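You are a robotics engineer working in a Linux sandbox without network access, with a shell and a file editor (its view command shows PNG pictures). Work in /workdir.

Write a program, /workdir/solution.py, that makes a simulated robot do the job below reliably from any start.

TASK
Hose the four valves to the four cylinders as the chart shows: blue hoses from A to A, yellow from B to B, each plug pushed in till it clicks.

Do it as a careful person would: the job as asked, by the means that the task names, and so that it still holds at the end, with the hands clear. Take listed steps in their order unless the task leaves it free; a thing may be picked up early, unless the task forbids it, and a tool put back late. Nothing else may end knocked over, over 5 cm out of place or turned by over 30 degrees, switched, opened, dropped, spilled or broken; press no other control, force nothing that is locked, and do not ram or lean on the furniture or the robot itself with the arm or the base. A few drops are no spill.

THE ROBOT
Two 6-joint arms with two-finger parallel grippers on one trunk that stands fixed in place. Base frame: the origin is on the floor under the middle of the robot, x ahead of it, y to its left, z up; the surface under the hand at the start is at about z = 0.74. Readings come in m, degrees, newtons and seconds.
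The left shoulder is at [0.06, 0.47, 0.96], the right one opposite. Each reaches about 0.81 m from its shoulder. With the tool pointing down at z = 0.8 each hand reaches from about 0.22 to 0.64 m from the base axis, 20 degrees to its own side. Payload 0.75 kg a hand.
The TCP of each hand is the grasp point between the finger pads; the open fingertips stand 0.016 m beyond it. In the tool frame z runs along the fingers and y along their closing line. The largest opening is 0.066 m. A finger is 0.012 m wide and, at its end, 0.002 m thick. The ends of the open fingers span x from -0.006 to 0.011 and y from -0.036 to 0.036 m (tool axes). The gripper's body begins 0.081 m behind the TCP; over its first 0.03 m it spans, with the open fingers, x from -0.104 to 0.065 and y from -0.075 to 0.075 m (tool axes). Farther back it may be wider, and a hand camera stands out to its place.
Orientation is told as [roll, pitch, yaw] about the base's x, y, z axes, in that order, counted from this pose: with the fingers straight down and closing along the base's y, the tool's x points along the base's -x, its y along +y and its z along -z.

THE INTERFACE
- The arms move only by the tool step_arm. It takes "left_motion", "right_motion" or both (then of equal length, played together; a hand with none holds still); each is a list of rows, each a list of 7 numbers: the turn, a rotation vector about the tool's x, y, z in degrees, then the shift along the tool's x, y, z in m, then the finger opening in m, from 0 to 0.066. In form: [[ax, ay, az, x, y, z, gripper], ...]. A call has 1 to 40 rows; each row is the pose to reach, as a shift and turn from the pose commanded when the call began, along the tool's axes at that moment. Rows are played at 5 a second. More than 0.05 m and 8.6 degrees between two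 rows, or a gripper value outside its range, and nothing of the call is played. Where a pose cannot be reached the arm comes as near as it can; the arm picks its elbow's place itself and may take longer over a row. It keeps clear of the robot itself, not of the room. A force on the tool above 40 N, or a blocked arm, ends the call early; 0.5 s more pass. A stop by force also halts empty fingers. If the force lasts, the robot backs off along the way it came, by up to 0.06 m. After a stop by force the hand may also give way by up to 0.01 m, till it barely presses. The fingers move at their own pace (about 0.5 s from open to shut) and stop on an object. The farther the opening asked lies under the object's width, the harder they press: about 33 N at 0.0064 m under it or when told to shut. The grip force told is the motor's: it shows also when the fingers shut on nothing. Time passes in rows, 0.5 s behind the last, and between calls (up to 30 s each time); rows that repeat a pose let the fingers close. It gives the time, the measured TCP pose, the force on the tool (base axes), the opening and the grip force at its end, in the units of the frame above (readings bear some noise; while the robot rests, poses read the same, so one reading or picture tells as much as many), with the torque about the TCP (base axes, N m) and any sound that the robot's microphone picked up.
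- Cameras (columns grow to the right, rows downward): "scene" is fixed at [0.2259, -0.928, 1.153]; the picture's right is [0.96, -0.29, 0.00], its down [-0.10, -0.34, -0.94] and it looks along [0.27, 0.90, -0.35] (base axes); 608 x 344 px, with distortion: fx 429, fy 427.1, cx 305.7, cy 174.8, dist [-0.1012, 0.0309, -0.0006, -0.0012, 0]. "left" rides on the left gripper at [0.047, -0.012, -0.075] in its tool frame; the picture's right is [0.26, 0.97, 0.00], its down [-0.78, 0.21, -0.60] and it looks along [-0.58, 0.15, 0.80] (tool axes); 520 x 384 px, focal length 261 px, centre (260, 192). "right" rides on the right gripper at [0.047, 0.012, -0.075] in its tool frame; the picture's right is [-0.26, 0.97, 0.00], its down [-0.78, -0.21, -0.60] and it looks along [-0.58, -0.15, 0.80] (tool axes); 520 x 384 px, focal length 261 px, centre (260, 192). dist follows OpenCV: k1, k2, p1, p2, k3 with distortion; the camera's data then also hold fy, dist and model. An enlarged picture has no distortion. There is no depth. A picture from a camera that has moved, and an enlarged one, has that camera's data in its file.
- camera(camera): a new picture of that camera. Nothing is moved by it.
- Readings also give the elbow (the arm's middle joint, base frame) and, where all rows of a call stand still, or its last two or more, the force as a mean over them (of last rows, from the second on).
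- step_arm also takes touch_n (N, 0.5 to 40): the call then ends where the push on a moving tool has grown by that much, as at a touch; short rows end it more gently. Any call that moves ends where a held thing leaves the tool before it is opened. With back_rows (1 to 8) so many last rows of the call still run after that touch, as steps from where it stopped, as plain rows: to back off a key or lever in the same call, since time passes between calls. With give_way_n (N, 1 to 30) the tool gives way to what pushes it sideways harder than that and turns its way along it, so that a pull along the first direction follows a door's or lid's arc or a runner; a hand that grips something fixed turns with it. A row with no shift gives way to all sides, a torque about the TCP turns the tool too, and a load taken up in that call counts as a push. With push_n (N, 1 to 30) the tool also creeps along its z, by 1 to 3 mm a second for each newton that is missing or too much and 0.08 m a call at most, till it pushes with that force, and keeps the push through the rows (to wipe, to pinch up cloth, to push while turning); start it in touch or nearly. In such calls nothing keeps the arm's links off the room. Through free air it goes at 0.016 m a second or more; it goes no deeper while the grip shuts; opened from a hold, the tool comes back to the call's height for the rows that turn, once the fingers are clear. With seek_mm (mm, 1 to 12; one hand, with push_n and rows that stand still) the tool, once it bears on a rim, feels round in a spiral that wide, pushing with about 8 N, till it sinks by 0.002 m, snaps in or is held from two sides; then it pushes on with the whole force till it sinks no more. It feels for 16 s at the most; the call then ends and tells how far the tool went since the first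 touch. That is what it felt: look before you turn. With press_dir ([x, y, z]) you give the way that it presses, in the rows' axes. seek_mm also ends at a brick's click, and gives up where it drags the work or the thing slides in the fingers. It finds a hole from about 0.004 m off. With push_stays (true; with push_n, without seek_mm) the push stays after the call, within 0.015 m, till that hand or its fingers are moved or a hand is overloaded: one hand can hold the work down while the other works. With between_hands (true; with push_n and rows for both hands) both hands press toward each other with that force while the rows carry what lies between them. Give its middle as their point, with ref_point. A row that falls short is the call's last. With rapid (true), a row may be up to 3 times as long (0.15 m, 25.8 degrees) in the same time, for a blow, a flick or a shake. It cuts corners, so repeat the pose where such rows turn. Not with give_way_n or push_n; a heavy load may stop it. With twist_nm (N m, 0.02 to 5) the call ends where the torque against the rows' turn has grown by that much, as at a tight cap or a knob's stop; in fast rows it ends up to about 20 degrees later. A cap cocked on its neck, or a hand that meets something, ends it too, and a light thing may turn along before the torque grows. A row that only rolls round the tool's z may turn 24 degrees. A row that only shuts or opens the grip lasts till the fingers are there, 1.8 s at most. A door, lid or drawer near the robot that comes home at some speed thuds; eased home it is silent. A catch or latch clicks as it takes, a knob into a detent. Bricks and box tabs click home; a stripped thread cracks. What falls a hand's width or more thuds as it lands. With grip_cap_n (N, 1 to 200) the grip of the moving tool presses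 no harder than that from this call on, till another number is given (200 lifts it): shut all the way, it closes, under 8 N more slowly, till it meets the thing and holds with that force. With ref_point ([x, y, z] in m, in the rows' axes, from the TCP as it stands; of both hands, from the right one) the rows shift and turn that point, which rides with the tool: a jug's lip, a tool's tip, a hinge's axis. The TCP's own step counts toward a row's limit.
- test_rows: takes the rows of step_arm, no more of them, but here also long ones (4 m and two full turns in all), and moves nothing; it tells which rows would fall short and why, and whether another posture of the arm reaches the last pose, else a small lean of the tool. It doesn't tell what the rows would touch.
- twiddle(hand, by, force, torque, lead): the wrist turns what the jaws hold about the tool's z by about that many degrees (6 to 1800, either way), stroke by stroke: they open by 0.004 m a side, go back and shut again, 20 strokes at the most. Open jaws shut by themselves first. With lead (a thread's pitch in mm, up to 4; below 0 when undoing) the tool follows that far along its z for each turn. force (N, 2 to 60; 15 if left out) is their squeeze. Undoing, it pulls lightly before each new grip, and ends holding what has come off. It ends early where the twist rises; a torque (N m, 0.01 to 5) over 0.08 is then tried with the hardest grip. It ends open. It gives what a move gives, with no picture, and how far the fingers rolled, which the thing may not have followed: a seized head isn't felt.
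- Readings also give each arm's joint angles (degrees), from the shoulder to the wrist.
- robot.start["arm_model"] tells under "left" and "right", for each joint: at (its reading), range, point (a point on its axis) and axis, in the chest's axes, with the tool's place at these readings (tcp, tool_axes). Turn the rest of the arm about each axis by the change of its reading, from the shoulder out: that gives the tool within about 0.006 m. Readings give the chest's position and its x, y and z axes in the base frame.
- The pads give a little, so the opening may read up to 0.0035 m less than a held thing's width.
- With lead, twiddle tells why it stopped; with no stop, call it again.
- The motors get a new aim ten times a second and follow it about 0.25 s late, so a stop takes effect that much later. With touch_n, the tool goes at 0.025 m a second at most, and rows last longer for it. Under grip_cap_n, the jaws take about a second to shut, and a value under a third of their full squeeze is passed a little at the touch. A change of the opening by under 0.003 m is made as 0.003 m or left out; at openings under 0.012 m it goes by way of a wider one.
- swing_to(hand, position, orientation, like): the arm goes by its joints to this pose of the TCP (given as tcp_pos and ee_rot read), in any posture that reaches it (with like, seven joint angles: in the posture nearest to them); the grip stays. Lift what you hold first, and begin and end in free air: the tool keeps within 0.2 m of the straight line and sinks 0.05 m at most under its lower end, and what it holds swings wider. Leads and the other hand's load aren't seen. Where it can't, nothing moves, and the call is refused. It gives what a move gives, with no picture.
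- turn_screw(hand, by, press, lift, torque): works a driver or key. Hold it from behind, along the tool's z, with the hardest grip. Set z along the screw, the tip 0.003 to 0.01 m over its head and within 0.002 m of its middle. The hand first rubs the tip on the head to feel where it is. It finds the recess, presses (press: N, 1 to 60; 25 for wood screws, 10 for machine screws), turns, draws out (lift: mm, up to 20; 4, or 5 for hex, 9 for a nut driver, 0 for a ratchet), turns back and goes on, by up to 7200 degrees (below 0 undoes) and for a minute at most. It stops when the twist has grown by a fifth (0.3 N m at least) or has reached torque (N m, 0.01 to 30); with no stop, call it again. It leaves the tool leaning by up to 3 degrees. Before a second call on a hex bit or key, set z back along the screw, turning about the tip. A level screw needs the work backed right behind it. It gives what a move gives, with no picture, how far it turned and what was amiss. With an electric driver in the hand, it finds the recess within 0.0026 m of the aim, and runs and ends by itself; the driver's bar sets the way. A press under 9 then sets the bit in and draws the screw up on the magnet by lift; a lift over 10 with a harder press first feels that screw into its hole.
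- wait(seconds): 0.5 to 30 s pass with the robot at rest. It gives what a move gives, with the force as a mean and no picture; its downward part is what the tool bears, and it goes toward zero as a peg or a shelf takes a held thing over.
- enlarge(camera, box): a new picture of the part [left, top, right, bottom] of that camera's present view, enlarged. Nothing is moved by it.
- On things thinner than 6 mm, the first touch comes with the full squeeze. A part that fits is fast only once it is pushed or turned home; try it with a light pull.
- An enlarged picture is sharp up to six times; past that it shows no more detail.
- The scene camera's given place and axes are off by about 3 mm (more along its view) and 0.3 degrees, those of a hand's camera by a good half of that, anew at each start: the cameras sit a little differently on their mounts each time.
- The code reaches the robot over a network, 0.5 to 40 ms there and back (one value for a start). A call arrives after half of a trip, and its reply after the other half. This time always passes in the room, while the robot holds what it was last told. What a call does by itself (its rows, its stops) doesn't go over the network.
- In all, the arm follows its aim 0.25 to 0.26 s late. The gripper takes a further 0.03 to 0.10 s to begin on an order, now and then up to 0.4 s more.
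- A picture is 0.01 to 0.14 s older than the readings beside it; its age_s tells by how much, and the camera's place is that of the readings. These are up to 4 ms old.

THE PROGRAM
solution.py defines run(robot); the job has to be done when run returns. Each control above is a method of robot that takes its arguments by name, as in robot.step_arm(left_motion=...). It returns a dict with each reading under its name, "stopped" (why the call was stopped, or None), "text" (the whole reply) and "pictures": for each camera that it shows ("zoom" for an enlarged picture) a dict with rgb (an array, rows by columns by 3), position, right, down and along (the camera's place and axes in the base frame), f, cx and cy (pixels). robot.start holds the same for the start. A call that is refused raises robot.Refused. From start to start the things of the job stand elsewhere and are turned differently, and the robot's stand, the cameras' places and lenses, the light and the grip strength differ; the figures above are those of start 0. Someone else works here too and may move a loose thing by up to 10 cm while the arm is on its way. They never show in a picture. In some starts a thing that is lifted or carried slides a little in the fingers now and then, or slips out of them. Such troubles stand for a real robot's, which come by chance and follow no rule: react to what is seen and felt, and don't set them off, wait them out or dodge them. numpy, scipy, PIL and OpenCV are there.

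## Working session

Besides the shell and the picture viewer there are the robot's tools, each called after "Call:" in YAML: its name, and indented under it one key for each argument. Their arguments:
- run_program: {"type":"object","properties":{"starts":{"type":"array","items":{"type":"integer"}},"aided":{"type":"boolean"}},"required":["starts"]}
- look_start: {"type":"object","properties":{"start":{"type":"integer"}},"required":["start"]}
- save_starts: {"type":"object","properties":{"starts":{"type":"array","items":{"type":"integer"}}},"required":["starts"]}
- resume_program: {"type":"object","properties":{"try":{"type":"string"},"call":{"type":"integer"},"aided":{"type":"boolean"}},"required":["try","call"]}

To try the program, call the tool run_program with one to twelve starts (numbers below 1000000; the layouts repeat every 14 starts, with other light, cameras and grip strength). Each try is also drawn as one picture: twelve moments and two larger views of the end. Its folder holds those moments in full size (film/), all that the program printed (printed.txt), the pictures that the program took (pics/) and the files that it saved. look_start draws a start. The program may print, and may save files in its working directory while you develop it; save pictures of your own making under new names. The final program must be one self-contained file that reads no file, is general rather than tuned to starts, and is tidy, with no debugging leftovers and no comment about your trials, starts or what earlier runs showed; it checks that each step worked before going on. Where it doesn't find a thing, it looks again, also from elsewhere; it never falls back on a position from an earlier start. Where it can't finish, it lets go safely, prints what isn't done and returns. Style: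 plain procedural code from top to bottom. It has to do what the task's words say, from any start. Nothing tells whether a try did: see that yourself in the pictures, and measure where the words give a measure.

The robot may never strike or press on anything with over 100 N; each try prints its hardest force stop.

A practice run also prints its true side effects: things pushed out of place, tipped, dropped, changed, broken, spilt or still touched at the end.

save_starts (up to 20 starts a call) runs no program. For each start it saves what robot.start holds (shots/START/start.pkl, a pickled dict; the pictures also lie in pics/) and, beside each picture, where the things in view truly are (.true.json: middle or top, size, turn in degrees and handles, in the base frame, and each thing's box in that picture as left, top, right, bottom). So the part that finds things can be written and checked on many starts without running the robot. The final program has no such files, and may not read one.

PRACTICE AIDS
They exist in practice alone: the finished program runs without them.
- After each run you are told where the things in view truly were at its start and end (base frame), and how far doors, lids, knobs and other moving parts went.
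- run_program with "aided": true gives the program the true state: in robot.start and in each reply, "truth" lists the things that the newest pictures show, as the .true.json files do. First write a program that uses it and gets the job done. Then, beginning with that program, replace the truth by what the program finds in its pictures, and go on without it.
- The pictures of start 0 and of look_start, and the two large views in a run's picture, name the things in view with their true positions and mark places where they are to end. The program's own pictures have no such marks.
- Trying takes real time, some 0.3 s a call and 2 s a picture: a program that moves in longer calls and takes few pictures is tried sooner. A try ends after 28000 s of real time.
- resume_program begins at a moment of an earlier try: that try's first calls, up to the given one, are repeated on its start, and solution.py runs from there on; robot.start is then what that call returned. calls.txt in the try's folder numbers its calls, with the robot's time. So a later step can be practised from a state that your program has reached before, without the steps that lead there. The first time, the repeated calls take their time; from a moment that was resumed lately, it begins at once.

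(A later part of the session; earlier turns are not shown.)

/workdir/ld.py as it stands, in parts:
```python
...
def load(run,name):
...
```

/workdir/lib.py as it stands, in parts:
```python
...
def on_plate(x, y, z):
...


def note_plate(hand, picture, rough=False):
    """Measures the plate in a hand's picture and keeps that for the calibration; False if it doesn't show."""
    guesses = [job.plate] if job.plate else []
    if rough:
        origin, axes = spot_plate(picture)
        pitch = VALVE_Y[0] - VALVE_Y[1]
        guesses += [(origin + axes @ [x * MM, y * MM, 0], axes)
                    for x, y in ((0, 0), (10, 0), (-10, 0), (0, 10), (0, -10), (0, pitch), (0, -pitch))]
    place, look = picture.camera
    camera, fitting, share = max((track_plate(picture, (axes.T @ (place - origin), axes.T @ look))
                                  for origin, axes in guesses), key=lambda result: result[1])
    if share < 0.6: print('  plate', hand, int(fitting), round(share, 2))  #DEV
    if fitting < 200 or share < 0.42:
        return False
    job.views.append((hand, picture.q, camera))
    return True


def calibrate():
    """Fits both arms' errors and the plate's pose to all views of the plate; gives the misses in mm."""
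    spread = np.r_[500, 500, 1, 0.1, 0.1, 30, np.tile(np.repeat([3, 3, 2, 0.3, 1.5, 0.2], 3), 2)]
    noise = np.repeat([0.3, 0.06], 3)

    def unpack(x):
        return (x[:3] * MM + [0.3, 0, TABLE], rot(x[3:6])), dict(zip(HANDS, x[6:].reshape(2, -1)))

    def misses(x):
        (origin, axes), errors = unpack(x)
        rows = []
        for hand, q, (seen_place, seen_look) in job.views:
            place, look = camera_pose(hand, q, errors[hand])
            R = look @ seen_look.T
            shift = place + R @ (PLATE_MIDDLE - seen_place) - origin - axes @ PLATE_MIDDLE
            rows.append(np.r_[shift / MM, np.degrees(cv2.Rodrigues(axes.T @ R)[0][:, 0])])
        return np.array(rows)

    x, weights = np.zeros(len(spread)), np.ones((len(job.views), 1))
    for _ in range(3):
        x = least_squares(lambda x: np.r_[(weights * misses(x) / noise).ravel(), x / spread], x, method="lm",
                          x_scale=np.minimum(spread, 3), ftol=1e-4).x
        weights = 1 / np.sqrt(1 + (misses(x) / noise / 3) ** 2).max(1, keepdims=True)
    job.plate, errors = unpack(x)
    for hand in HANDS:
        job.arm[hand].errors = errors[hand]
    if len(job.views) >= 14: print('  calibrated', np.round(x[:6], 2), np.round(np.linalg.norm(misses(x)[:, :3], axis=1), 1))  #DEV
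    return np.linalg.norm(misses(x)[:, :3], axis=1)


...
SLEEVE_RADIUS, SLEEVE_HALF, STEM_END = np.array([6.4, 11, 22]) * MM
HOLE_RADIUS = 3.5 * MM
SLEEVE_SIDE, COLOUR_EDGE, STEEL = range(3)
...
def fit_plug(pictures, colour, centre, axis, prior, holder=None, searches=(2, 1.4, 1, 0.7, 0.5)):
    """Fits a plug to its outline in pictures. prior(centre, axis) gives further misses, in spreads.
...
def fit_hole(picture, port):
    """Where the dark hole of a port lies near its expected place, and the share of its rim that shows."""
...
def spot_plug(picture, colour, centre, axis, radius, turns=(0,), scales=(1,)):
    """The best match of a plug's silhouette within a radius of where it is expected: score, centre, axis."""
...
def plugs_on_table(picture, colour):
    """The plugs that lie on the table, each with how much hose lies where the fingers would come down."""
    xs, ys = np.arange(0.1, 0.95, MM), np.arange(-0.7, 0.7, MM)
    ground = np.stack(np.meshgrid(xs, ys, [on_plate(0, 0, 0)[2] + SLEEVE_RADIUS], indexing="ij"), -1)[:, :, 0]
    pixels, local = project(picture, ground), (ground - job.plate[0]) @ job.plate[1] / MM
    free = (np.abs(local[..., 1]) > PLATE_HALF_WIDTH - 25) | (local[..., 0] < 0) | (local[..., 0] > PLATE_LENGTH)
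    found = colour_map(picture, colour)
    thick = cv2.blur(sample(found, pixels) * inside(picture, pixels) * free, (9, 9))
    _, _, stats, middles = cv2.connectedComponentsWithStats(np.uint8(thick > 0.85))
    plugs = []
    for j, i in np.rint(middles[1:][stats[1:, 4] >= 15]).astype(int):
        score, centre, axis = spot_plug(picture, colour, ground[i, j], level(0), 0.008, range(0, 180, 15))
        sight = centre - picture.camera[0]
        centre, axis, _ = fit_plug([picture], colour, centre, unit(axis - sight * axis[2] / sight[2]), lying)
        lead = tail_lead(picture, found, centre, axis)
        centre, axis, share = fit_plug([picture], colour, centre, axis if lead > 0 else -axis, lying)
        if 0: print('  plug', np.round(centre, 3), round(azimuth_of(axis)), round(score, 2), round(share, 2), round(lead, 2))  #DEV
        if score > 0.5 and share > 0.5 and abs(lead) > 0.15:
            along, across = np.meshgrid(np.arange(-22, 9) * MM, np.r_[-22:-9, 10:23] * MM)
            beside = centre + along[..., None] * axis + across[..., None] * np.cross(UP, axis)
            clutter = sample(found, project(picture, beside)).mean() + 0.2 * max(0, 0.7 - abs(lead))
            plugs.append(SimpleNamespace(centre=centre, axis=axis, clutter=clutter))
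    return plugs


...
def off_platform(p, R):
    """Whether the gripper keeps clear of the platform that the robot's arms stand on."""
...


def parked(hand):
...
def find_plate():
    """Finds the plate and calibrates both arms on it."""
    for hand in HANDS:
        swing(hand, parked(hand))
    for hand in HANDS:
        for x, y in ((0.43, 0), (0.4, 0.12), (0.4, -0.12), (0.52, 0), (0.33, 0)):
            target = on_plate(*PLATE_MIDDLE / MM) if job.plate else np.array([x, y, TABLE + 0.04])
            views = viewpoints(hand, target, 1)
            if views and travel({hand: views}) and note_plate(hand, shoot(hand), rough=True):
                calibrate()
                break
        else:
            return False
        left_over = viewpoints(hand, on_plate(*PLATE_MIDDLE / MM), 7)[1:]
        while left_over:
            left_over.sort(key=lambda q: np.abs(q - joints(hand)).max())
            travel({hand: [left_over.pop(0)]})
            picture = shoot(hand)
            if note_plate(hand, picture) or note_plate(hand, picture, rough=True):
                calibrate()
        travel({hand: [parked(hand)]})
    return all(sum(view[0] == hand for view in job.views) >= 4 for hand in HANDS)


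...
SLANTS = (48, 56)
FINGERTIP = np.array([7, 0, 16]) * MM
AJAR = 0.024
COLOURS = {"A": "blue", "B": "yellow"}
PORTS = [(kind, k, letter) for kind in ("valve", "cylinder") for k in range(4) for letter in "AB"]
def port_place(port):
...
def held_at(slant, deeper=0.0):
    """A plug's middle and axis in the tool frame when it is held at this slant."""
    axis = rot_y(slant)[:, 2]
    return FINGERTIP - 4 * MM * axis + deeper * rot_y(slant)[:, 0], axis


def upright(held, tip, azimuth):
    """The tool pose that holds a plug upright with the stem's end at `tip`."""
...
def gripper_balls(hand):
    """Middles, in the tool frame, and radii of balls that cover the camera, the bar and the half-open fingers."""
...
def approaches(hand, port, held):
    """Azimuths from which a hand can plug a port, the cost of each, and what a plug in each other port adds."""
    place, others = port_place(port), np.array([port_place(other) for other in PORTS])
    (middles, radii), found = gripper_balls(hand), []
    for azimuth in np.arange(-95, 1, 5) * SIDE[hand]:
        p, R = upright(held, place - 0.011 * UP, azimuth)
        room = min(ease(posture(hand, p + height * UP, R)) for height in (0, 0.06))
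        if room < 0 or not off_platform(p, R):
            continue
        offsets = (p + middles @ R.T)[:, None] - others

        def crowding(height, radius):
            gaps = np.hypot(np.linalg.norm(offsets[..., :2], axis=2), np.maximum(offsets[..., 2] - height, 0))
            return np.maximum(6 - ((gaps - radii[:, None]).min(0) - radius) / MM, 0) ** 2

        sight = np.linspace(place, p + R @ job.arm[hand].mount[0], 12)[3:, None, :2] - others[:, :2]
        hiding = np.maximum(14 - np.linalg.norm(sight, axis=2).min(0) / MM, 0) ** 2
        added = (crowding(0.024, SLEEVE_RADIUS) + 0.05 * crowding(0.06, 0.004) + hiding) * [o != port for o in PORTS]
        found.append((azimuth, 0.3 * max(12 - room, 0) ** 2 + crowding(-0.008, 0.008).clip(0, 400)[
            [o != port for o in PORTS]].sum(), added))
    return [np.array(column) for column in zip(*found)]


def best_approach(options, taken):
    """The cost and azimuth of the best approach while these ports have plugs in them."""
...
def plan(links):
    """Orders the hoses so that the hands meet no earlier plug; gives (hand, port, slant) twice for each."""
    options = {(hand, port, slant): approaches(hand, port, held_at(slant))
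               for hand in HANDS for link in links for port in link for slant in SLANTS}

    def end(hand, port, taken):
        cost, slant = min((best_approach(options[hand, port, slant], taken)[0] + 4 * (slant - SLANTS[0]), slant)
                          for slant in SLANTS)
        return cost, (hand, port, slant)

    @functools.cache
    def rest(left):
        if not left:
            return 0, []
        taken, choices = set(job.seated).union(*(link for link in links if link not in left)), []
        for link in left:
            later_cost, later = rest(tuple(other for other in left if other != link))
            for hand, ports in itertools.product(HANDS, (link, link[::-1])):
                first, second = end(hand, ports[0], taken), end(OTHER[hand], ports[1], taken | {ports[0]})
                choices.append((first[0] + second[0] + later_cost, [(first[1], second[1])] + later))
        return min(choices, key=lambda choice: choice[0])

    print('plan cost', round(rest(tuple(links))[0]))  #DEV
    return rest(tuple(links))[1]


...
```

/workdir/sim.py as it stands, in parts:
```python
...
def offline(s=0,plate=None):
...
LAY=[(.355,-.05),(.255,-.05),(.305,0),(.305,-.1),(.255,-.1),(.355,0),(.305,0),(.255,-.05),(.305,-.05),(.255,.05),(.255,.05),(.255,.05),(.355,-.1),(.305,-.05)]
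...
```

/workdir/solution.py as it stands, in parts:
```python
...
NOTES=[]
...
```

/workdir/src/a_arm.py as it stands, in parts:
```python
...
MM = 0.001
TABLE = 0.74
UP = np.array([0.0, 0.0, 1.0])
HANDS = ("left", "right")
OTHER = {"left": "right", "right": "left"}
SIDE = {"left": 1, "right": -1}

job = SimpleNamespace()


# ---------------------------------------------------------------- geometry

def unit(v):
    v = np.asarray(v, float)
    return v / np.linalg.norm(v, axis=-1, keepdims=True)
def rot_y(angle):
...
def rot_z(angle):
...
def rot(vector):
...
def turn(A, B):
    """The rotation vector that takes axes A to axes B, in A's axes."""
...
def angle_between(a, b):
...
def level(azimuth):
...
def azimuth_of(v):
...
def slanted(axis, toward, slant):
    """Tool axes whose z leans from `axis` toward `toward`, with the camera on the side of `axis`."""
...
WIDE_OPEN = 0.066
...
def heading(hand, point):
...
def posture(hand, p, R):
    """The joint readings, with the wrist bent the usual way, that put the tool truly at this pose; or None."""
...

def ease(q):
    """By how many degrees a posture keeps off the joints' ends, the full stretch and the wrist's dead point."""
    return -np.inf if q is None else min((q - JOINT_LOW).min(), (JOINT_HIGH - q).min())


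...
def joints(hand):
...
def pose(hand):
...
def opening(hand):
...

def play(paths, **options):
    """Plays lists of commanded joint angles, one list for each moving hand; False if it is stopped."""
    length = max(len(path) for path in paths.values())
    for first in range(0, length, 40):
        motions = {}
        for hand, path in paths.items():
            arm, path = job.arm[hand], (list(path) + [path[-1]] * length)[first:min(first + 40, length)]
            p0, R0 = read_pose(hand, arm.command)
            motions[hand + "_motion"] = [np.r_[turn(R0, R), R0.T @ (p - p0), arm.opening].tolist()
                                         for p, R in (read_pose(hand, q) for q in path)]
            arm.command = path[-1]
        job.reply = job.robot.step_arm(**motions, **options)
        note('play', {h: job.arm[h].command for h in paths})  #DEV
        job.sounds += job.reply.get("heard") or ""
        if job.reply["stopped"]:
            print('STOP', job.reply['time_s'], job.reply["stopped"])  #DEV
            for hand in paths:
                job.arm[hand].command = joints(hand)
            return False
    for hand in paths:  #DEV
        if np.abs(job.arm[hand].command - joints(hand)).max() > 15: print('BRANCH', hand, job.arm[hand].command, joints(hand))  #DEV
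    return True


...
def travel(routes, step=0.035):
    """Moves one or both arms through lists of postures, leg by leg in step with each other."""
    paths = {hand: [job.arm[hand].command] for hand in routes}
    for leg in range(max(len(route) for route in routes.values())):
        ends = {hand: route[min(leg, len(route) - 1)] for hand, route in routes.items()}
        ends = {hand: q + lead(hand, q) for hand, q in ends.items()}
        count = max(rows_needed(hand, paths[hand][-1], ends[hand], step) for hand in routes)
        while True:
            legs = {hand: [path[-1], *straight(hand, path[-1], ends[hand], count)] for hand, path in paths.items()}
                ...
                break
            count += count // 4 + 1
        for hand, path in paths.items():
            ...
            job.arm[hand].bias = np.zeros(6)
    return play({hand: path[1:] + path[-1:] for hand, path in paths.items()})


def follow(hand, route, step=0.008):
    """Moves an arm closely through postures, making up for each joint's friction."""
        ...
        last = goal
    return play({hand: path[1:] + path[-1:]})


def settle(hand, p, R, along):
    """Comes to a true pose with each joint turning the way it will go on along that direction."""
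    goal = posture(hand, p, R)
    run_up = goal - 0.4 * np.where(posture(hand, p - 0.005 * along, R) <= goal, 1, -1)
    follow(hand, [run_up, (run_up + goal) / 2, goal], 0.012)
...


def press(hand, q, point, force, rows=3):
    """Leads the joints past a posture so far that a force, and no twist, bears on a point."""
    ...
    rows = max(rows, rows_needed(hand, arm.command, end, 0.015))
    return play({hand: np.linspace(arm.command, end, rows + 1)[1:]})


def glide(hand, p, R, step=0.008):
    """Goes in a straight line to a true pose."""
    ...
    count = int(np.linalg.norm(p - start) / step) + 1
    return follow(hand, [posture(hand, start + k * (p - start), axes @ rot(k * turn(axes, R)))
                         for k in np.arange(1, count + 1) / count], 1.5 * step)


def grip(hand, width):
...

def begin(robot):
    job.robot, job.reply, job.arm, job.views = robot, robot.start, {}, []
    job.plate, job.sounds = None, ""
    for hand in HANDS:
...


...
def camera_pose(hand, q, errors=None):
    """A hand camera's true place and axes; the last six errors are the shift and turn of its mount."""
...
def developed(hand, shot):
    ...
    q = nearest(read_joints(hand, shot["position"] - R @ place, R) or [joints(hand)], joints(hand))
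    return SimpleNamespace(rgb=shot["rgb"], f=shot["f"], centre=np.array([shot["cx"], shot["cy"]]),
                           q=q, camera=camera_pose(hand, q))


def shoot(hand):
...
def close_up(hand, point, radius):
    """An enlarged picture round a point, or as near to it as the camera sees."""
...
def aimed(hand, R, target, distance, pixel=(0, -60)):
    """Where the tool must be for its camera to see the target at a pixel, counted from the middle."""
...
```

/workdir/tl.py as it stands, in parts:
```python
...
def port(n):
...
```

```bash
cd /workdir && python3 - <<'EOF'
import re
s=open('src/a_arm.py').read()
s=s.replace('''job = SimpleNamespace()

''','''job = SimpleNamespace()


class Setback(Exception):
    """A step didn't work; the job goes on from the state that things are in."""

''',1)
s=s.replace('''def ease(q):''','''def reach(hand, p, R):
    q = posture(hand, p, R)
    if ease(q) < -6:
        raise Setback("a pose is out of reach")
    return q


def ease(q):''',1)
s=s.replace('''def play(paths, **options):
    """Plays lists of commanded joint angles, one list for each moving hand; False if it is stopped."""''','''def play(paths):
    """Plays lists of commanded joint angles, one list for each moving hand."""''')
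s=s.replace('''job.robot.step_arm(**motions, **options)''','''job.robot.step_arm(**motions)''')
s=s.replace('''            print('STOP', job.reply['time_s'], job.reply["stopped"])  #DEV
            for hand in paths:
                job.arm[hand].command = joints(hand)
            return False
    for hand in paths:  #DEV
        if np.abs(job.arm[hand].command - joints(hand)).max() > 15: print('BRANCH', hand, job.arm[hand].command, joints(hand))  #DEV
    return True
''','''            dbg('STOP', job.reply["text"][:1500])  #DEV
            for hand in paths:
                job.arm[hand].command = joints(hand)
            raise Setback(job.reply["stopped"])
    for hand in paths:  #DEV
        if np.abs(job.arm[hand].command - joints(hand)).max() > 15: dbg('BRANCH', hand, job.arm[hand].command, joints(hand))  #DEV
''')
s=s.replace("    return play({hand: path[1:] + path[-1:] for hand, path in paths.items()})","    play({hand: path[1:] + path[-1:] for hand, path in paths.items()})")
s=s.replace("    return play({hand: path[1:] + path[-1:]})","    play({hand: path[1:] + path[-1:]})")
s=s.replace("    return play({hand: np.linspace(arm.command, end, rows + 1)[1:]})","    play({hand: np.linspace(arm.command, end, rows + 1)[1:]})")
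s=s.replace('''    goal = posture(hand, p, R)
    run_up = goal - 0.4 * np.where(posture(hand, p - 0.005 * along, R) <= goal, 1, -1)''','''    goal = reach(hand, p, R)
    run_up = goal - 0.4 * np.where(reach(hand, p - 0.005 * along, R) <= goal, 1, -1)''')
s=s.replace('''    return follow(hand, [posture(hand, start + k * (p - start), axes @ rot(k * turn(axes, R)))
                         for k in np.arange(1, count + 1) / count], 1.5 * step)''','''    follow(hand, [reach(hand, start + k * (p - start), axes @ rot(k * turn(axes, R)))
                  for k in np.arange(1, count + 1) / count], 1.5 * step)''')
s=s.replace('''def begin(robot):
    job.robot, job.reply, job.arm, job.views = robot, robot.start, {}, []
    job.plate, job.sounds = None, ""''','''def pause(seconds):
    job.reply = job.robot.wait(seconds=seconds)


def begin(robot):
    job.robot, job.reply, job.arm, job.views = robot, robot.start, {}, []
    job.plate, job.sounds, job.seated, job.finder, job.missed = None, "", set(), {}, []''')
s=s.replace('''    return SimpleNamespace(rgb=shot["rgb"], f=shot["f"], centre=np.array([shot["cx"], shot["cy"]]),
                           q=q, camera=camera_pose(hand, q))''','''    return SimpleNamespace(rgb=shot["rgb"], f=shot["f"], centre=np.array([shot["cx"], shot["cy"]]),
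                           n=getattr(job.robot, 'n', 0),  #DEV
                           q=q, camera=camera_pose(hand, q))''')
open('src/a_arm.py','w').write(s)

s=open('src/b_plate.py').read()
s=s.replace("print('  plate'","dbg('  plate'").replace("print('  calibrated'","dbg('  calibrated'")
open('src/b_plate.py','w').write(s)
s=open('src/c_plug.py').read()
s=s.replace("HOLE_RADIUS = 3.5 * MM","HOLE_RADIUS = 3.53 * MM").replace("if 0: print('  plug'","dbg('  plug'")
open('src/c_plug.py','w').write(s)

s=open('src/e_steps.py').read()
s=s.replace('''            if views and travel({hand: views}) and note_plate(hand, shoot(hand), rough=True):
                calibrate()
                break''','''            if views:
                travel({hand: views})
                if note_plate(hand, shoot(hand), rough=True):
                    calibrate()
                    break''')
s=s.replace('''    axis = rot_y(slant)[:, 2]
    return FINGERTIP - 4 * MM * axis + deeper * rot_y(slant)[:, 0], axis''','''    across, _, axis = rot_y(slant).T
    return FINGERTIP - 4 * MM * axis + (deeper + 6 * MM - 9 * MM * across[0]) * across, axis''')
s=s.replace('''        found.append((azimuth, 0.3 * max(12 - room, 0) ** 2 + crowding(-0.008, 0.008).clip(0, 400)[
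            [o != port for o in PORTS]].sum(), added))''','''        strain = 0.3 * max(12 - room, 0) ** 2 + 0.001 * (azimuth - heading(hand, place)) ** 2
        found.append((azimuth, strain + crowding(-0.008, 0.008).clip(0, 400) @ elsewhere, added))''')
s=s.replace('''        added = (crowding(0.024, SLEEVE_RADIUS) + 0.05 * crowding(0.06, 0.004) + hiding) * [o != port for o in PORTS]''','''        added = (crowding(0.024, SLEEVE_RADIUS) + 0.05 * crowding(0.06, 0.004) + hiding) * elsewhere''')
s=s.replace('''    (middles, radii), found = gripper_balls(hand), []
''','''    (middles, radii), elsewhere, found = gripper_balls(hand), np.array([other != port for other in PORTS]), []
''')
s=s.replace("print('plan cost'","dbg('plan cost'")
open('src/e_steps.py','w').write(s)
EOF
cat > src/f_job.py <<'EOF'


# ---------------------------------------------------------------- held plugs

def plug_of(hand):
    p, R = pose(hand)
    return p + R @ job.arm[hand].plug[0], R @ job.arm[hand].plug[1]


def stem_end(hand):
    centre, axis = plug_of(hand)
    return centre + STEM_END * axis


def holds(hand):
    return job.arm[hand].plug is not None and opening(hand) > MM


def close_on(hand, centre, axis):
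    """Shuts the fingers on a plug, which they bring to their middle plane."""
    p, R = pose(hand)
    job.arm[hand].plug = R.T @ (centre - p) * [1, 0, 1], unit(R.T @ axis * [1, 0, 1])
    grip(hand, 0)
    dbg('closed', hand, opening(hand), describe(hand))  #DEV
    if not 0.009 < opening(hand) < 0.015:
        let_go(hand)
        raise Setback("the fingers didn't close on a plug")


def let_go(hand):
    job.arm[hand].plug = None
    grip(hand, AJAR)


def back_off(hand):
    p, R = pose(hand)
    glide(hand, p - 0.04 * R[:, 2] + 0.015 * UP, R, 0.015)


def measure_held(hand, colour):
    """Measures how the plug sits in the fingers; gives the picture."""
    (p, R), (centre, axis) = pose(hand), plug_of(hand)
    picture = close_up(hand, centre + 0.006 * axis, 0.03)

    def fit(shift, tilt):
        start, lean = centre + shift * MM * axis, rot(tilt * R[:, 1]) @ axis
        return fit_plug([picture], colour, start, lean, lambda c, a: np.r_[
            (c - start) @ R / MM / [4, 0.8, 4], np.degrees(a - lean) @ R / [5, 1, 5]], (p, R), (3, 2, 1.4, 1, 0.7, 0.5))

    c, a, share = fit(0, 0)
    if share < 0.75:
        c, a, share = max([(c, a, share)] + [fit(*start) for start in itertools.product((0, 5, -5, 10), (0, 15, -15))],
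                          key=lambda found: found[2])
    log('held', hand, picture, colour, c, a)  #DEV
    dbg('held', hand, round(share, 2), np.round((c - centre) @ R * 1000, 1), np.round(np.degrees(a - axis) @ R, 1), opening(hand))  #DEV
    if share < 0.45:
        job.arm[hand].plug = job.arm[hand].plug[0], -UP
        raise Setback("the plug isn't where it should be in the fingers")
    job.arm[hand].plug = R.T @ (c - p), R.T @ a
    return picture


def well_held(hand, port):
    centre, axis = job.arm[hand].plug
    slant = np.degrees(np.arctan2(axis[0], axis[2]))
    deeper, _, farther = (centre - held_at(slant)[0]) @ rot_y(slant) / MM
    return (opening(hand) > 0.009 and 38 < slant < 66 and abs(deeper) < 6 and abs(farther) < 7
            and best_approach(approaches(hand, port, (centre, axis)), job.seated)[0] < 400)


def rise(hand, height=0.92):
    p, R = pose(hand)
    if p[2] < height:
        travel({hand: [reach(hand, np.r_[p[:2], height], R)]})


def park(hand):
    rise(hand)
    travel({hand: [parked(hand)]})


# ---------------------------------------------------------------- taking a hose off the table

LOOKOUTS = ((150, 260), (270, 300), (30, 300), (150, 380))


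def grasp_pose(plug, way, slant, yaw, roll):
    axis = way * level(azimuth_of(plug.axis) + yaw)
    R = rot(roll * axis) @ slanted(axis, -UP, slant)
    return plug.centre - R @ held_at(slant, (0.08 * abs(roll) - 1.5) * -MM * -1)[0], R


def grasps(hand, plug, wanted):
    """The ways to take a lying plug, each with its cost; a way other than the wanted one needs a second take."""
    found = []
    for way, slant, yaw, roll in itertools.product((1, -1), (*SLANTS, 90), (0, -10, 10, -20, 20), (0, -8, 8, -16, 16)):
        p, R = grasp_pose(plug, way, slant, yaw, roll)
        room = min(ease(posture(hand, p + height * UP, R)) for height in (0, 0.1))
        if room > 0 and off_platform(p, R):
            cost = 0.1 * max(10 - room, 0) ** 2 + 0.01 * yaw ** 2 + 0.015 * roll ** 2 + 3 * (slant != wanted)
            found.append((cost + 30 * (way < 0 or slant == 90), (way, slant, yaw, roll)))
    return found


def pick(hand, colour, plug, how):
    p, R = grasp_pose(plug, *how)
    job.arm[hand].opening = AJAR
    travel({hand: [reach(hand, p + height * UP, R) for height in (0.1, 0.04)]})
    picture = close_up(hand, plug.centre, 0.04)
    score, centre, axis = spot_plug(picture, colour, plug.centre, plug.axis, 0.012, (-10, 0, 10))
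    centre, axis, share = fit_plug([picture], colour, centre, axis, lying)
    log('pick', hand, picture, colour, centre, axis)  #DEV
    dbg('pick', hand, how, round(score, 2), round(share, 2), np.round((centre - plug.centre) * 1000, 1), axis)  #DEV
    if score < 0.5 or share < 0.5 or angle_between(axis, plug.axis) > 15:
        raise Setback("the plug isn't where it was")
    plug.centre, plug.axis = centre, axis
    p, R = grasp_pose(plug, *how)
    settle(hand, p + 0.018 * UP, R, -UP)
    glide(hand, p, R)
    dbg('at plug', np.round((pose(hand)[0] - p) * 1000, 1))  #DEV
    close_on(hand, centre, axis)
    glide(hand, p + 0.06 * UP, R, 0.015)


def fetch(colour, slants):
    """Looks for a loose hose of this colour and takes it by a plug."""
    for (x, y), hand in itertools.product(LOOKOUTS, sorted(HANDS, key=lambda h: h != job.finder.get(colour))):
        R = slanted(level(-90 * SIDE[hand]), -UP, SLANTS[0])
        q = posture(hand, aimed(hand, R, on_plate(x, y * SIDE[hand], 6), 0.3, (0, -100)), R)
        if ease(q) < 0:
            continue
        job.arm[hand].opening = WIDE_OPEN
        travel({hand: [q]})
        picture = shoot(hand)
        choices = [(cost + 150 * plug.clutter + 40 * plug.centre[0]
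                    + 20 * sum(np.linalg.norm(plug.centre - spot) < 0.01 for spot in job.missed), plug, how)
                   for plug in plugs_on_table(picture, colour) for cost, how in grasps(hand, plug, slants[hand])]
        log('survey', hand, picture, colour, None, None)  #DEV
        if choices:
            _, plug, how = min(choices, key=lambda choice: choice[0])
            job.finder[colour] = hand
            job.missed.append(plug.centre)
            return pick(hand, colour, plug, how)
        park(hand)
    raise Setback(f"no loose {colour} hose is in sight and reach")


# ---------------------------------------------------------------- taking the second plug

def find_upright(hand, colour, centre, radius):
    """The middle and axis of a plug that hangs or stands within a radius of this place."""
    picture = close_up(hand, centre, radius + 0.022)
    scales = (0.75, 0.87, 1, 1.15, 1.3) if radius > 0.03 else (0.93, 1, 1.07)
    score, start, _ = spot_plug(picture, colour, centre, -UP, radius, (0,), scales)
    centre, axis, share = fit_plug([picture], colour, start, -UP, lambda c, a: np.r_[
        (c - start) / (radius / 3 + 0.002), np.degrees(a + UP) / 3])
    log('upright', hand, picture, colour, centre, axis)  #DEV
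    dbg('upright', hand, round(score, 2), round(share, 2), np.round(centre, 4), axis)  #DEV
    if score < 0.5 or share < 0.45:
        raise Setback("no upright plug shows")
    return centre, axis


def take_upright(hand, colour, centre, azimuth, held):
    """Closes a hand from the side on a plug that hangs or stands."""
    along = level(azimuth)
    p, R = upright(held, centre - STEM_END * UP, azimuth)
    job.arm[hand].opening = AJAR
    settle(hand, p - 0.03 * along, R, along)
    for _ in range(4):
        centre, axis = find_upright(hand, colour, centre, 0.012)
        p, R = upright(held, centre - STEM_END * UP, azimuth)
        dbg('  off', np.round((p - pose(hand)[0]) @ rot_z(azimuth) * 1000, 1))  #DEV
        if np.all(np.abs((p - pose(hand)[0]) @ rot_z(azimuth)) < np.array([2.5, 3.5, 3]) * MM):
            return close_on(hand, centre, axis)
        glide(hand, p, R)
    raise Setback("the plug keeps out of the fingers")


def hand_over(holder, colour, slant):
    """Lets the hose hang from one hand and takes its lower plug with the other."""
    hand, side = OTHER[holder], SIDE[holder]
    site = np.array([max(0.37, on_plate(60, 0, 0)[0]), 0.05 * side, TABLE + 0.18])
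    R = slanted(level(-85 * side), -UP, 15)
    centre, axis = job.arm[holder].plug
    over = site + (0.325 + 0.04 * (R @ axis)[2]) * UP + 0.06 * R @ axis * [1, 1, 0] - R @ centre
    p = pose(holder)[0]
    aside = np.array([np.clip(p[0], 0.32, 0.43), side * np.clip(side * p[1], 0.02, 0.35), over[2]])
    held, azimuth = held_at(slant, MM), 80 * side
    ready, axes = upright(held, site - STEM_END * UP - 0.09 * level(azimuth), azimuth)
    job.arm[hand].opening = WIDE_OPEN
    travel({holder: [reach(holder, aside, R), reach(holder, over, R)],
            hand: [parked(hand), reach(hand, ready, axes)]}, step=0.025)
    pause(1.5)
    measure_held(holder, colour)
    centre, _ = find_upright(hand, colour, site, 0.06)
    for _ in range(8):
        pause(0.5)
        last, (centre, _) = centre, find_upright(hand, colour, centre, 0.02)
        if np.abs((centre - last) @ rot_z(azimuth) * [0.3, 1, 1]).max() < 0.002:
            break
    dbg('hangs', np.round((centre - site) * 1000))  #DEV
    take_upright(hand, colour, centre, azimuth, held)
    measure_held(hand, colour)
    travel({holder: [reach(holder, over + [0, 0.09 * side, -0.07], R), beside(holder, centre + 0.03 * UP)]})


def beside(hand, point):
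    """The easiest posture that holds the hand's plug upright a little way to its own side of a point."""
    held = job.arm[hand].plug if job.arm[hand].plug[1][0] > 0 else held_at(SLANTS[0])
    tip = point + [0, 0.15 * SIDE[hand], 0]
    poses = [upright(held, tip, -azimuth * SIDE[hand]) for azimuth in range(30, 91, 10)]
    return reach(hand, *max(poses, key=lambda pose: min(ease(posture(hand, *pose)), 20) + 3 * abs(pose[1][1, 2])))


# ---------------------------------------------------------------- plugging in

def find_hole(hand, port, azimuth):
    """Feeds the stem of the held plug into a port; gives the place of the port's hole."""
    def over(point, height):
        return upright(job.arm[hand].plug, point + height * MM * UP, azimuth)

    place = hole = port_place(port)
    travel({hand: [reach(hand, *over(place, height)) for height in (70, 30)]})
    for offsets in ((0, 0), (0, 1.2), (0, -1.2), (0, 0)):
        settle(hand, *over(hole, 6), -UP)
        picture = measure_held(hand, COLOURS[port[2]])
        seen, share = fit_hole(picture, place)
        dbg('hole', round(share, 2), np.round((seen - place) @ rot_z(azimuth) * 1000, 1))  #DEV
        LOG[-1]['port'] = place  #DEV
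        hole = seen if share > 0.6 else place
        for offset in offsets:
            aim = hole + offset * MM * level(azimuth)
            settle(hand, *over(aim, 2.5), -UP)
            t0 = (stem_end(hand) - hole) @ rot_z(azimuth) * 1000  #DEV
            follow(hand, [reach(hand, *over(aim, height)) for height in (0, -2.5)])
            t1 = (stem_end(hand) - hole) @ rot_z(azimuth) * 1000  #DEV
            press(hand, reach(hand, *over(aim, -2.5)), aim, -5 * UP)
            dbg('try', offset, t0.round(1), t1.round(1), np.round((stem_end(hand) - hole) @ rot_z(azimuth) * 1000, 1))  #DEV
            off = stem_end(hand) - hole
            if off[2] < -3 * MM and np.linalg.norm(off[:2]) < 4 * MM:
                return hole
            glide(hand, *over(aim, 6))
    raise Setback("the stem doesn't find the hole")


def push_home(hand, hole, azimuth):
    """Pushes a plug whose stem is in a hole ever harder; True once it has clicked."""
    q = reach(hand, *upright(job.arm[hand].plug, hole - 0.009 * UP, azimuth))
    job.sounds = ""
    for force in (14, 22, 30, 38):
        press(hand, q, hole, -force * UP)
        dbg('push', force, np.round((stem_end(hand) - hole) @ rot_z(azimuth) * 1000, 1), np.round(job.reply[hand + '_force']), job.sounds)  #DEV
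        if "snap" in job.sounds or (stem_end(hand) - hole)[2] < -0.018:
            break
    press(hand, q, hole, 0 * UP, 4)
    return "snap" in job.sounds


def plug_in(hand, port):
    colour = COLOURS[port[2]]
    cost, azimuth = best_approach(approaches(hand, port, job.arm[hand].plug), job.seated)
    dbg('plug_in', hand, port, round(cost), azimuth, describe(hand))  #DEV
    if azimuth is None:
        raise Setback("the port is out of reach as the plug is held")
    hole = find_hole(hand, port, azimuth)
    for _ in range(3):
        clicked = push_home(hand, hole, azimuth)
        let_go(hand)
        back_off(hand)
        centre, axis = find_upright(hand, colour, hole + SLEEVE_HALF * UP, 0.008)
        dbg('SEAT', port, clicked, np.round((centre - hole) * 1000, 1), np.round((centre - port_place(port)) * 1000, 1))  #DEV
        if clicked:
            job.seated.add(port)
            return
        slant = 48
        take_upright(hand, colour, centre, azimuth, held_at(slant))
    raise Setback("the plug doesn't click")


def connect(ends):
    """Lays one hose; ends are (hand, port, slant) in the order of plugging."""
    colour, slants = COLOURS[ends[0][1][2]], {hand: slant for hand, _, slant in ends}
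    (first, first_port, _), (second, second_port, _) = ends
    for _ in range(14):
        try:
            holders = [hand for hand in HANDS if holds(hand)]
            if second_port in job.seated:
                return True
            if first_port in job.seated:
                if second not in holders:
                    return False  # TODO
                plug_in(second, second_port)
                park(second)
            elif not holders:
                fetch(colour, slants)
            elif len(holders) == 1:
                hand_over(holders[0], colour, slants[OTHER[holders[0]]])
            elif ill_held := [hand for hand, port, _ in ends if not well_held(hand, port)]:
                dbg('ILL HELD', ill_held, [describe(h) for h in ill_held])  #DEV
                let_go(ill_held[0])
                back_off(ill_held[0])
                park(ill_held[0])
            else:
                above = port_place(first_port) + 0.09 * UP
                _, azimuth = best_approach(approaches(first, first_port, job.arm[first].plug), job.seated)
                travel({first: [reach(first, *upright(job.arm[first].plug, above, azimuth))],
                        second: [beside(second, above)]})
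                plug_in(first, first_port)
                park(first)
        except Setback as setback:
            dbg('SETBACK', setback)  #DEV
            SETBACKS.append((job.reply['time_s'], str(setback)[:40])); peek_all()  #DEV
            recover()
    return False


def recover():
    for hand in HANDS:
        try:
            if holds(hand):
                rise(hand, 0.87)
            else:
                let_go(hand)
                park(hand)
        except Setback:
            pass
EOF
sed -i 's/(0.08 \* abs(roll) - 1.5) \* -MM \* -1/(0.08 * abs(roll) + 1.5) * -MM/' src/f_job.py
cat > dev_tail.py <<'EOF'


import pickle, time, os
np.set_printoptions(precision=4, suppress=True, linewidth=160)
LOG=[]; NOTES=[]; SETBACKS=[]
class Spy:
    def __init__(s,r,n=0): s.r=r; s.n=n; s.start=r.start; s.Refused=r.Refused
    def __getattr__(s,name):
        def f(**k):
            s.n+=1
            return getattr(s.r,name)(**k)
        return f
def dbg(*a):
    with open('dev.log','a') as f: print(getattr(job.robot,'n',0),job.reply['time_s'],*a,file=f)
def describe(hand):
    centre, axis = job.arm[hand].plug
    slant = np.degrees(np.arctan2(axis[0], axis[2]))
    return 'slant %.0f'%slant, ((centre - held_at(slant)[0]) @ rot_y(slant) / MM).round(1)
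def save(name):
    pickle.dump({k: v for k, v in vars(job).items() if k not in ('robot', 'reply', 'edges')}, open(name, 'wb'))
def restore(robot,name,n):
    vars(job).update(pickle.load(open(name,'rb'))); job.robot=Spy(robot,n); job.reply=robot.start
def log(kind,hand,picture,colour,c,a):
    P=SimpleNamespace(**{k:v for k,v in vars(picture).items() if k!='rgb'}); P.sum=int(picture.rgb.sum())
    LOG.append(dict(kind=kind,hand=hand,picture=P,colour=colour,c=c,a=a,pose=pose(hand),t=job.reply['time_s'],plate=job.plate,plug=job.arm[hand].plug,opening=opening(hand)))
def peek(P,half):
    pic=job.scene; d=np.asarray(P)-pic['position']; z=d@pic['along']; u=np.array([pic['cx']+pic['f']*(d@pic['right'])/z,pic['cy']+pic['f']*(d@pic['down'])/z]); s=half*pic['f']/z
    try: job.robot.enlarge(camera='scene',box=[int(b) for b in (max(0,u[0]-s*1.77),max(0,u[1]-s),min(608,u[0]+s*1.77),min(344,u[1]+s))])
    except Exception as e: print('peek',e)
    P=SimpleNamespace(n=job.robot.n); LOG.append(dict(kind='peek',picture=P,t=job.reply['time_s']))
def peek_all(): peek(on_plate(130,0,130),0.22)
def note(kind,*a):
    r=job.reply
    NOTES.append((kind,r['time_s'],a,{h:(joints(h),r[h+'_force'],r[h+'_moment'],r[h+'_opening'],r[h+'_finger_force']) for h in HANDS},r.get('heard'),job.robot.n))
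def dump(): pickle.dump(NOTES,open('notes.pkl','wb')); pickle.dump(LOG,open('log.pkl','wb'))
EOF
cat > tail.py <<'EOF'
LINKS=[(('valve',v,l),('cylinder',c,l)) for v,c in enumerate((1,0,3,2)) for l in 'AB']
def run(robot):
    begin(Spy(robot)); job.scene={k:v for k,v in robot.start['pictures']['scene'].items() if k!='rgb'}
    try:
        find_plate(); job.todo=plan(LINKS); dbg('plan',job.todo)
        for k in range(NH):
            save('state_%d.pkl'%job.robot.n); dbg('HOSE',k,job.todo[0])
            ok=connect(job.todo.pop(0)); peek(on_plate(140,0,70),0.13)
            if not ok: break
    finally:
        dump(); print('seated',len(job.seated),SETBACKS)
NH=3
EOF
cat > mk.sh <<'EOF'
#!/bin/bash
# usage: mk.sh tail.py  -> solution.py ; also lib.py (no tail)
cat src/[a-w]_*.py > lib.py
cat lib.py dev_tail.py $1 > solution.py
cat >> lib.py <<'EOT'
def dbg(*a): pass
def note(*a): pass
def log(*a): pass
EOT
EOF
./mk.sh tail.py; cat > t.py <<'EOF'
from sim import *
import time
LINKS=[(('valve',v,l),('cylinder',c,l)) for v,c in enumerate((1,0,3,2)) for l in 'AB']
for s in (0,1,3,9,12):
    offline(s,LAY[s]); t=time.time(); P=plan(LINKS); print(s,round(time.time()-t,1))
    for e in P:
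        out=[]
        for h,p,sl in e:
            c,az=best_approach(approaches(h,p,held_at(sl)),job.seated); job.seated.add(p)
            out.append(f'{h[0]} {p[0][0]}{p[1]}{p[2]} {sl} az{az} c{c:.0f}')
        print('   ',out)
EOF
python3 t.py
```

```text
0 0.4
    ['l c1A 48 az-25 c0', 'r v0A 48 az75 c1']
    ['l v0B 48 az-80 c1', 'r c1B 48 az55 c1']
    ['r c2A 48 az15 c1', 'l v3A 48 az-70 c1']
    ['l c0A 48 az-65 c1', 'r v1A 48 az75 c1']
    ['l v3B 48 az-40 c0', 'r c2B 48 az60 c1']
    ['l v2A 48 az-20 c1', 'r c3A 48 az60 c1']
    ['l v2B 48 az-35 c1', 'r c3B 48 az55 c1']
    ['l c0B 48 az-60 c1', 'r v1B 48 az20 c1']
1 0.5
    ['l v3B 48 az-45 c1', 'r c2B 48 az65 c1']
    ['l v2B 48 az-90 c1', 'r c3B 48 az10 c1']
    ['l v2A 48 az-90 c1', 'r c3A 48 az15 c1']
    ['r c0A 48 az80 c1', 'l v1A 48 az-35 c1']
    ['l v1B 48 az-40 c1', 'r c0B 48 az70 c0']
    ['l v0A 48 az-80 c1', 'r c1A 48 az85 c1']
    ['l v0B 48 az-85 c1', 'r c1B 48 az70 c1']
    ['l c2A 48 az-30 c1', 'r v3A 48 az75 c1']
3 0.4
    ['r c2A 48 az15 c1', 'l v3A 48 az-60 c5']
    ['l v3B 48 az-50 c0', 'r c2B 48 az60 c1']
    ['l v2B 48 az-85 c0', 'r c3B 48 az0 c1']
    ['l v2A 48 az-80 c0', 'r c3A 48 az55 c1']
    ['r c0A 48 az25 c1', 'l v1A 48 az-35 c1']
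    ['l c1A 48 az-30 c1', 'r v0A 48 az20 c1']
    ['l v1B 48 az-35 c1', 'r c0B 48 az25 c1']
    ['l v0B 48 az-35 c1', 'r c1B 48 az70 c2']
9 0.5
    ['l c1B 48 az-65 c1', 'r v0B 48 az45 c1']
    ['l c0B 48 az-10 c1', 'r v1B 48 az90 c1']
    ['l c0A 48 az-15 c1', 'r v1A 48 az90 c1']
    ['l c3A 48 az-80 c1', 'r v2A 48 az35 c1']
    ['l c3B 48 az-70 c0', 'r v2B 48 az40 c1']
    ['l c2A 48 az-85 c1', 'r v3A 48 az80 c1']
    ['l c2B 48 az-70 c1', 'r v3B 48 az85 c1']
    ['l v0A 48 az-75 c1', 'r c1A 48 az30 c1']
12 0.4
    ['r c2A 48 az60 c1', 'l v3A 56 az-65 c25']
    ['l v3B 48 az-60 c7', 'r c2B 48 az55 c1']
    ['l v2A 48 az-70 c1', 'r c3A 48 az55 c1']
    ['l v0B 48 az-80 c1', 'r c1B 48 az5 c1']
    ['l c1A 48 az-65 c0', 'r v0A 48 az75 c1']
    ['l c0A 48 az-20 c1', 'r v1A 48 az20 c1']
    ['l v2B 48 az-40 c0', 'r c3B 48 az50 c1']
    ['l c0B 48 az-55 c0', 'r v1B 48 az20 c1']
```

Call:
run_program:
  starts: [14,15,17,23]

```text
start 14: the program ran to its end; ended at 372 s after 219 calls; force stops 2, the hardest at 44 N; side effects: none; picture: runs/018_start14/film.png
truly, at the start (base frame, m): blue air hose middle [0.386, 0.311, 0.743]; blue hose plug middle [0.362, 0.212, 0.746], turned 5.0 degrees; blue hose plug middle [0.406, 0.211, 0.746], turned 13.0 degrees; blue air hose middle [0.473, 0.282, 0.743]; blue hose plug middle [0.441, 0.186, 0.746], turned 0.0 degrees; blue hose plug middle [0.484, 0.181, 0.746], turned 8.0 degrees; blue air hose middle [0.578, 0.277, 0.744]; blue hose plug middle [0.536, 0.183, 0.746], turned 169.0 degrees; blue hose plug middle [0.577, 0.176, 0.746], turned 167.0 degrees; blue air hose middle [0.631, 0.24, 0.744]; blue hose plug middle [0.62, 0.135, 0.746], turned 4.0 degrees; blue hose plug middle [0.66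, 0.147, 0.746], turned 0.0 degrees; yellow air hose middle [0.381, -0.386, 0.743]; yellow hose plug middle [0.357, -0.287, 0.746], turned 5.0 degrees; yellow hose plug middle [0.401, -0.286, 0.746], turned 178.0 degrees; yellow air hose middle [0.478, -0.365, 0.743]
truly, at the end (base frame, m): blue air hose middle [0.377, -0.18, 0.787]; blue hose plug middle [0.448, -0.121, 0.807], turned 122.0 degrees; blue hose plug middle [0.281, -0.196, 0.673], turned 6.0 degrees; blue air hose middle [0.476, 0.282, 0.743]; blue hose plug middle [0.446, 0.186, 0.746], turned 175.0 degrees; blue hose plug middle [0.494, 0.179, 0.746], turned 176.0 degrees; blue air hose middle [0.579, 0.276, 0.744]; blue hose plug middle [0.542, 0.182, 0.746], turned 172.0 degrees; blue hose plug middle [0.586, 0.174, 0.746], turned 175.0 degrees; blue air hose middle [0.632, 0.24, 0.744]; blue hose plug middle [0.627, 0.136, 0.746], turned 7.0 degrees; blue hose plug middle [0.66, 0.147, 0.746], turned 0.0 degrees; yellow air hose middle [0.381, -0.386, 0.743]; yellow hose plug middle [0.357, -0.287, 0.746], turned 5.0 degrees; yellow hose plug middle [0.401, -0.286, 0.746], turned 178.0 degrees; yellow air hose middle [0.478, -0.365, 0.743]
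seated 0 [(123.0, 'stopped in row 3 (left hand): the force '), (136.0, 'stopped in row 24 (right hand): the held'), (160.2, 'stopped in row 3 (left hand): the held t'), (184.2, "the fingers didn't close on a plug"), (208.0, "the fingers didn't close on a plug"), (232.0, "the fingers didn't close on a plug"), (257.7, "the fingers didn't close on a plug"), (279.5, 'stopped in row 1 (left hand): the force '), (294.9, 'stopped in row 3 (left hand): the held t'), (312.8, "the plug isn't where it was"), (336.9, "the fingers didn't close on a plug"), (361.8, "the fingers didn't close on a plug")]

start 15: the program ran to its end; ended at 415 s after 228 calls; force stops 0; side effects: none; picture: runs/018_start15/film.png
truly, at the start (base frame, m): blue air hose middle [0.262, 0.3, 0.743]; blue hose plug middle [0.236, 0.202, 0.746], turned 4.0 degrees; blue hose plug middle [0.279, 0.2, 0.746], turned 11.0 degrees; blue air hose middle [0.372, 0.301, 0.745]; blue hose plug middle [0.346, 0.204, 0.746], turned 174.0 degrees; blue hose plug middle [0.382, 0.2, 0.746], turned 177.0 degrees; blue air hose middle [0.43, 0.269, 0.744]; blue hose plug middle [0.432, 0.171, 0.746], turned 16.0 degrees; blue hose plug middle [0.468, 0.172, 0.746], turned 13.0 degrees; blue air hose middle [0.525, 0.277, 0.743]; blue hose plug middle [0.545, 0.176, 0.746], turned 24.0 degrees; blue hose plug middle [0.584, 0.196, 0.746], turned 25.0 degrees; yellow air hose middle [0.269, -0.368, 0.743]; yellow hose plug middle [0.26, -0.267, 0.746], turned -3.0 degrees; yellow hose plug middle [0.304, -0.272, 0.746], turned 170.0 degrees; yellow air hose middle [0.348, -0.391, 0.743]
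truly, at the end (base frame, m): blue air hose middle [0.262, 0.3, 0.743]; blue hose plug middle [0.236, 0.202, 0.746], turned 4.0 degrees; blue hose plug middle [0.279, 0.2, 0.746], turned 11.0 degrees; blue air hose middle [0.372, 0.301, 0.745]; blue hose plug middle [0.346, 0.204, 0.746], turned 174.0 degrees; blue hose plug middle [0.382, 0.2, 0.746], turned 177.0 degrees; blue air hose middle [0.43, 0.269, 0.744]; blue hose plug middle [0.432, 0.171, 0.746], turned 16.0 degrees; blue hose plug middle [0.468, 0.172, 0.746], turned 13.0 degrees; blue air hose middle [0.525, 0.277, 0.743]; blue hose plug middle [0.545, 0.176, 0.746], turned 24.0 degrees; blue hose plug middle [0.584, 0.196, 0.746], turned 25.0 degrees; yellow air hose middle [0.269, -0.368, 0.743]; yellow hose plug middle [0.26, -0.267, 0.746], turned -3.0 degrees; yellow hose plug middle [0.304, -0.272, 0.746], turned 170.0 degrees; yellow air hose middle [0.348, -0.391, 0.743]
seated 0 [(79.0, "the fingers didn't close on a plug"), (105.3, "the fingers didn't close on a plug"), (131.0, "the fingers didn't close on a plug"), (156.7, "the fingers didn't close on a plug"), (181.5, "the fingers didn't close on a plug"), (206.4, "the fingers didn't close on a plug"), (232.3, "the fingers didn't close on a plug"), (258.5, "the fingers didn't close on a plug"), (277.5, "the plug isn't where it was"), (303.1, "the fingers didn't close on a plug"), (328.6, "the fingers didn't close on a plug"), (354.3, "the fingers didn't close on a plug"), (379.2, "the fingers didn't close on a plug"), (404.8, "the fingers didn't close on a plug")]

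start 17: the program ran to its end; ended at 172 s after 117 calls; force stops 0; side effects: none; picture: runs/018_start17/film.png
truly, at the start (base frame, m): blue air hose middle [0.31, 0.26, 0.744]; blue hose plug middle [0.327, 0.159, 0.746], turned -159.0 degrees; blue hose plug middle [0.374, 0.179, 0.747], turned -77.0 degrees; blue air hose middle [0.376, 0.206, 0.744]; blue hose plug middle [0.349, 0.1, 0.746], turned 175.0 degrees; blue hose plug middle [0.393, 0.113, 0.746], turned -5.0 degrees; blue air hose middle [0.436, 0.227, 0.744]; blue hose plug middle [0.459, 0.137, 0.747], turned 4.0 degrees; blue hose plug middle [0.501, 0.139, 0.746], turned 28.0 degrees; blue air hose middle [0.594, 0.244, 0.743]; blue hose plug middle [0.584, 0.142, 0.746], turned 14.0 degrees; blue hose plug middle [0.628, 0.148, 0.746], turned 22.0 degrees; yellow air hose middle [0.268, -0.458, 0.743]; yellow hose plug middle [0.281, -0.353, 0.746], turned -18.0 degrees; yellow hose plug middle [0.321, -0.375, 0.747], turned -18.0 degrees; yellow air hose middle [0.348, -0.405, 0.744]
truly, at the end (base frame, m): blue air hose middle [0.45, -0.141, 0.896]; blue hose plug middle [0.397, -0.172, 0.81], turned 106.0 degrees; blue hose plug middle [0.472, -0.14, 0.806], turned 80.0 degrees; blue air hose middle [0.375, 0.206, 0.744]; blue hose plug middle [0.349, 0.1, 0.746], turned 175.0 degrees; blue hose plug middle [0.393, 0.113, 0.746], turned -5.0 degrees; blue air hose middle [0.436, 0.227, 0.744]; blue hose plug middle [0.459, 0.137, 0.747], turned -26.0 degrees; blue hose plug middle [0.501, 0.139, 0.746], turned 27.0 degrees; blue air hose middle [0.594, 0.244, 0.743]; blue hose plug middle [0.584, 0.142, 0.746], turned 14.0 degrees; blue hose plug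 middle [0.628, 0.148, 0.746], turned 22.0 degrees; yellow air hose middle [0.268, -0.458, 0.743]; yellow hose plug middle [0.281, -0.353, 0.746], turned -18.0 degrees; yellow hose plug middle [0.321, -0.375, 0.747], turned -18.0 degrees; yellow air hose middle [0.348, -0.405, 0.744]
seated 1 [(162.7, 'stopped in row 3 (left hand): the held t')]

start 23: the program ran to its end; ended at 162 s after 104 calls; force stops 0; side effects: none; picture: runs/018_start23/film.png
truly, at the start (base frame, m): blue air hose middle [0.269, 0.352, 0.743]; blue hose plug middle [0.24, 0.255, 0.746], turned 2.0 degrees; blue hose plug middle [0.284, 0.251, 0.746], turned 10.0 degrees; blue air hose middle [0.404, 0.406, 0.744]; blue hose plug middle [0.344, 0.323, 0.746], turned 156.0 degrees; blue hose plug middle [0.383, 0.308, 0.746], turned 160.0 degrees; blue air hose middle [0.404, 0.389, 0.747]; blue hose plug middle [0.444, 0.296, 0.747], turned 23.0 degrees; blue hose plug middle [0.475, 0.318, 0.746], turned 32.0 degrees; blue air hose middle [0.587, 0.36, 0.743]; blue hose plug middle [0.575, 0.259, 0.746], turned 12.0 degrees; blue hose plug middle [0.619, 0.263, 0.746], turned 20.0 degrees; yellow air hose middle [0.282, -0.288, 0.744]; yellow hose plug middle [0.232, -0.197, 0.746], turned 18.0 degrees; yellow hose plug middle [0.273, -0.19, 0.746], turned 18.0 degrees; yellow air hose middle [0.341, -0.272, 0.744]
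truly, at the end (base frame, m): blue air hose middle [0.269, 0.352, 0.743]; blue hose plug middle [0.24, 0.255, 0.746], turned 2.0 degrees; blue hose plug middle [0.284, 0.251, 0.746], turned 10.0 degrees; blue air hose middle [0.404, 0.406, 0.744]; blue hose plug middle [0.344, 0.323, 0.746], turned 156.0 degrees; blue hose plug middle [0.383, 0.308, 0.746], turned 160.0 degrees; blue air hose middle [0.404, 0.389, 0.747]; blue hose plug middle [0.444, 0.296, 0.747], turned 23.0 degrees; blue hose plug middle [0.475, 0.318, 0.746], turned 32.0 degrees; blue air hose middle [0.587, 0.36, 0.743]; blue hose plug middle [0.575, 0.259, 0.746], turned 12.0 degrees; blue hose plug middle [0.619, 0.263, 0.746], turned 20.0 degrees; yellow air hose middle [0.413, 0.1, 0.829]; yellow hose plug middle [0.501, 0.089, 0.81], turned 59.0 degrees; yellow hose plug middle [0.302, 0.122, 0.805], turned 124.0 degrees; yellow air hose middle [0.302, -0.252, 0.743]
seated 1 [(153.3, 'stopped in row 3 (right hand): the held ')]
```

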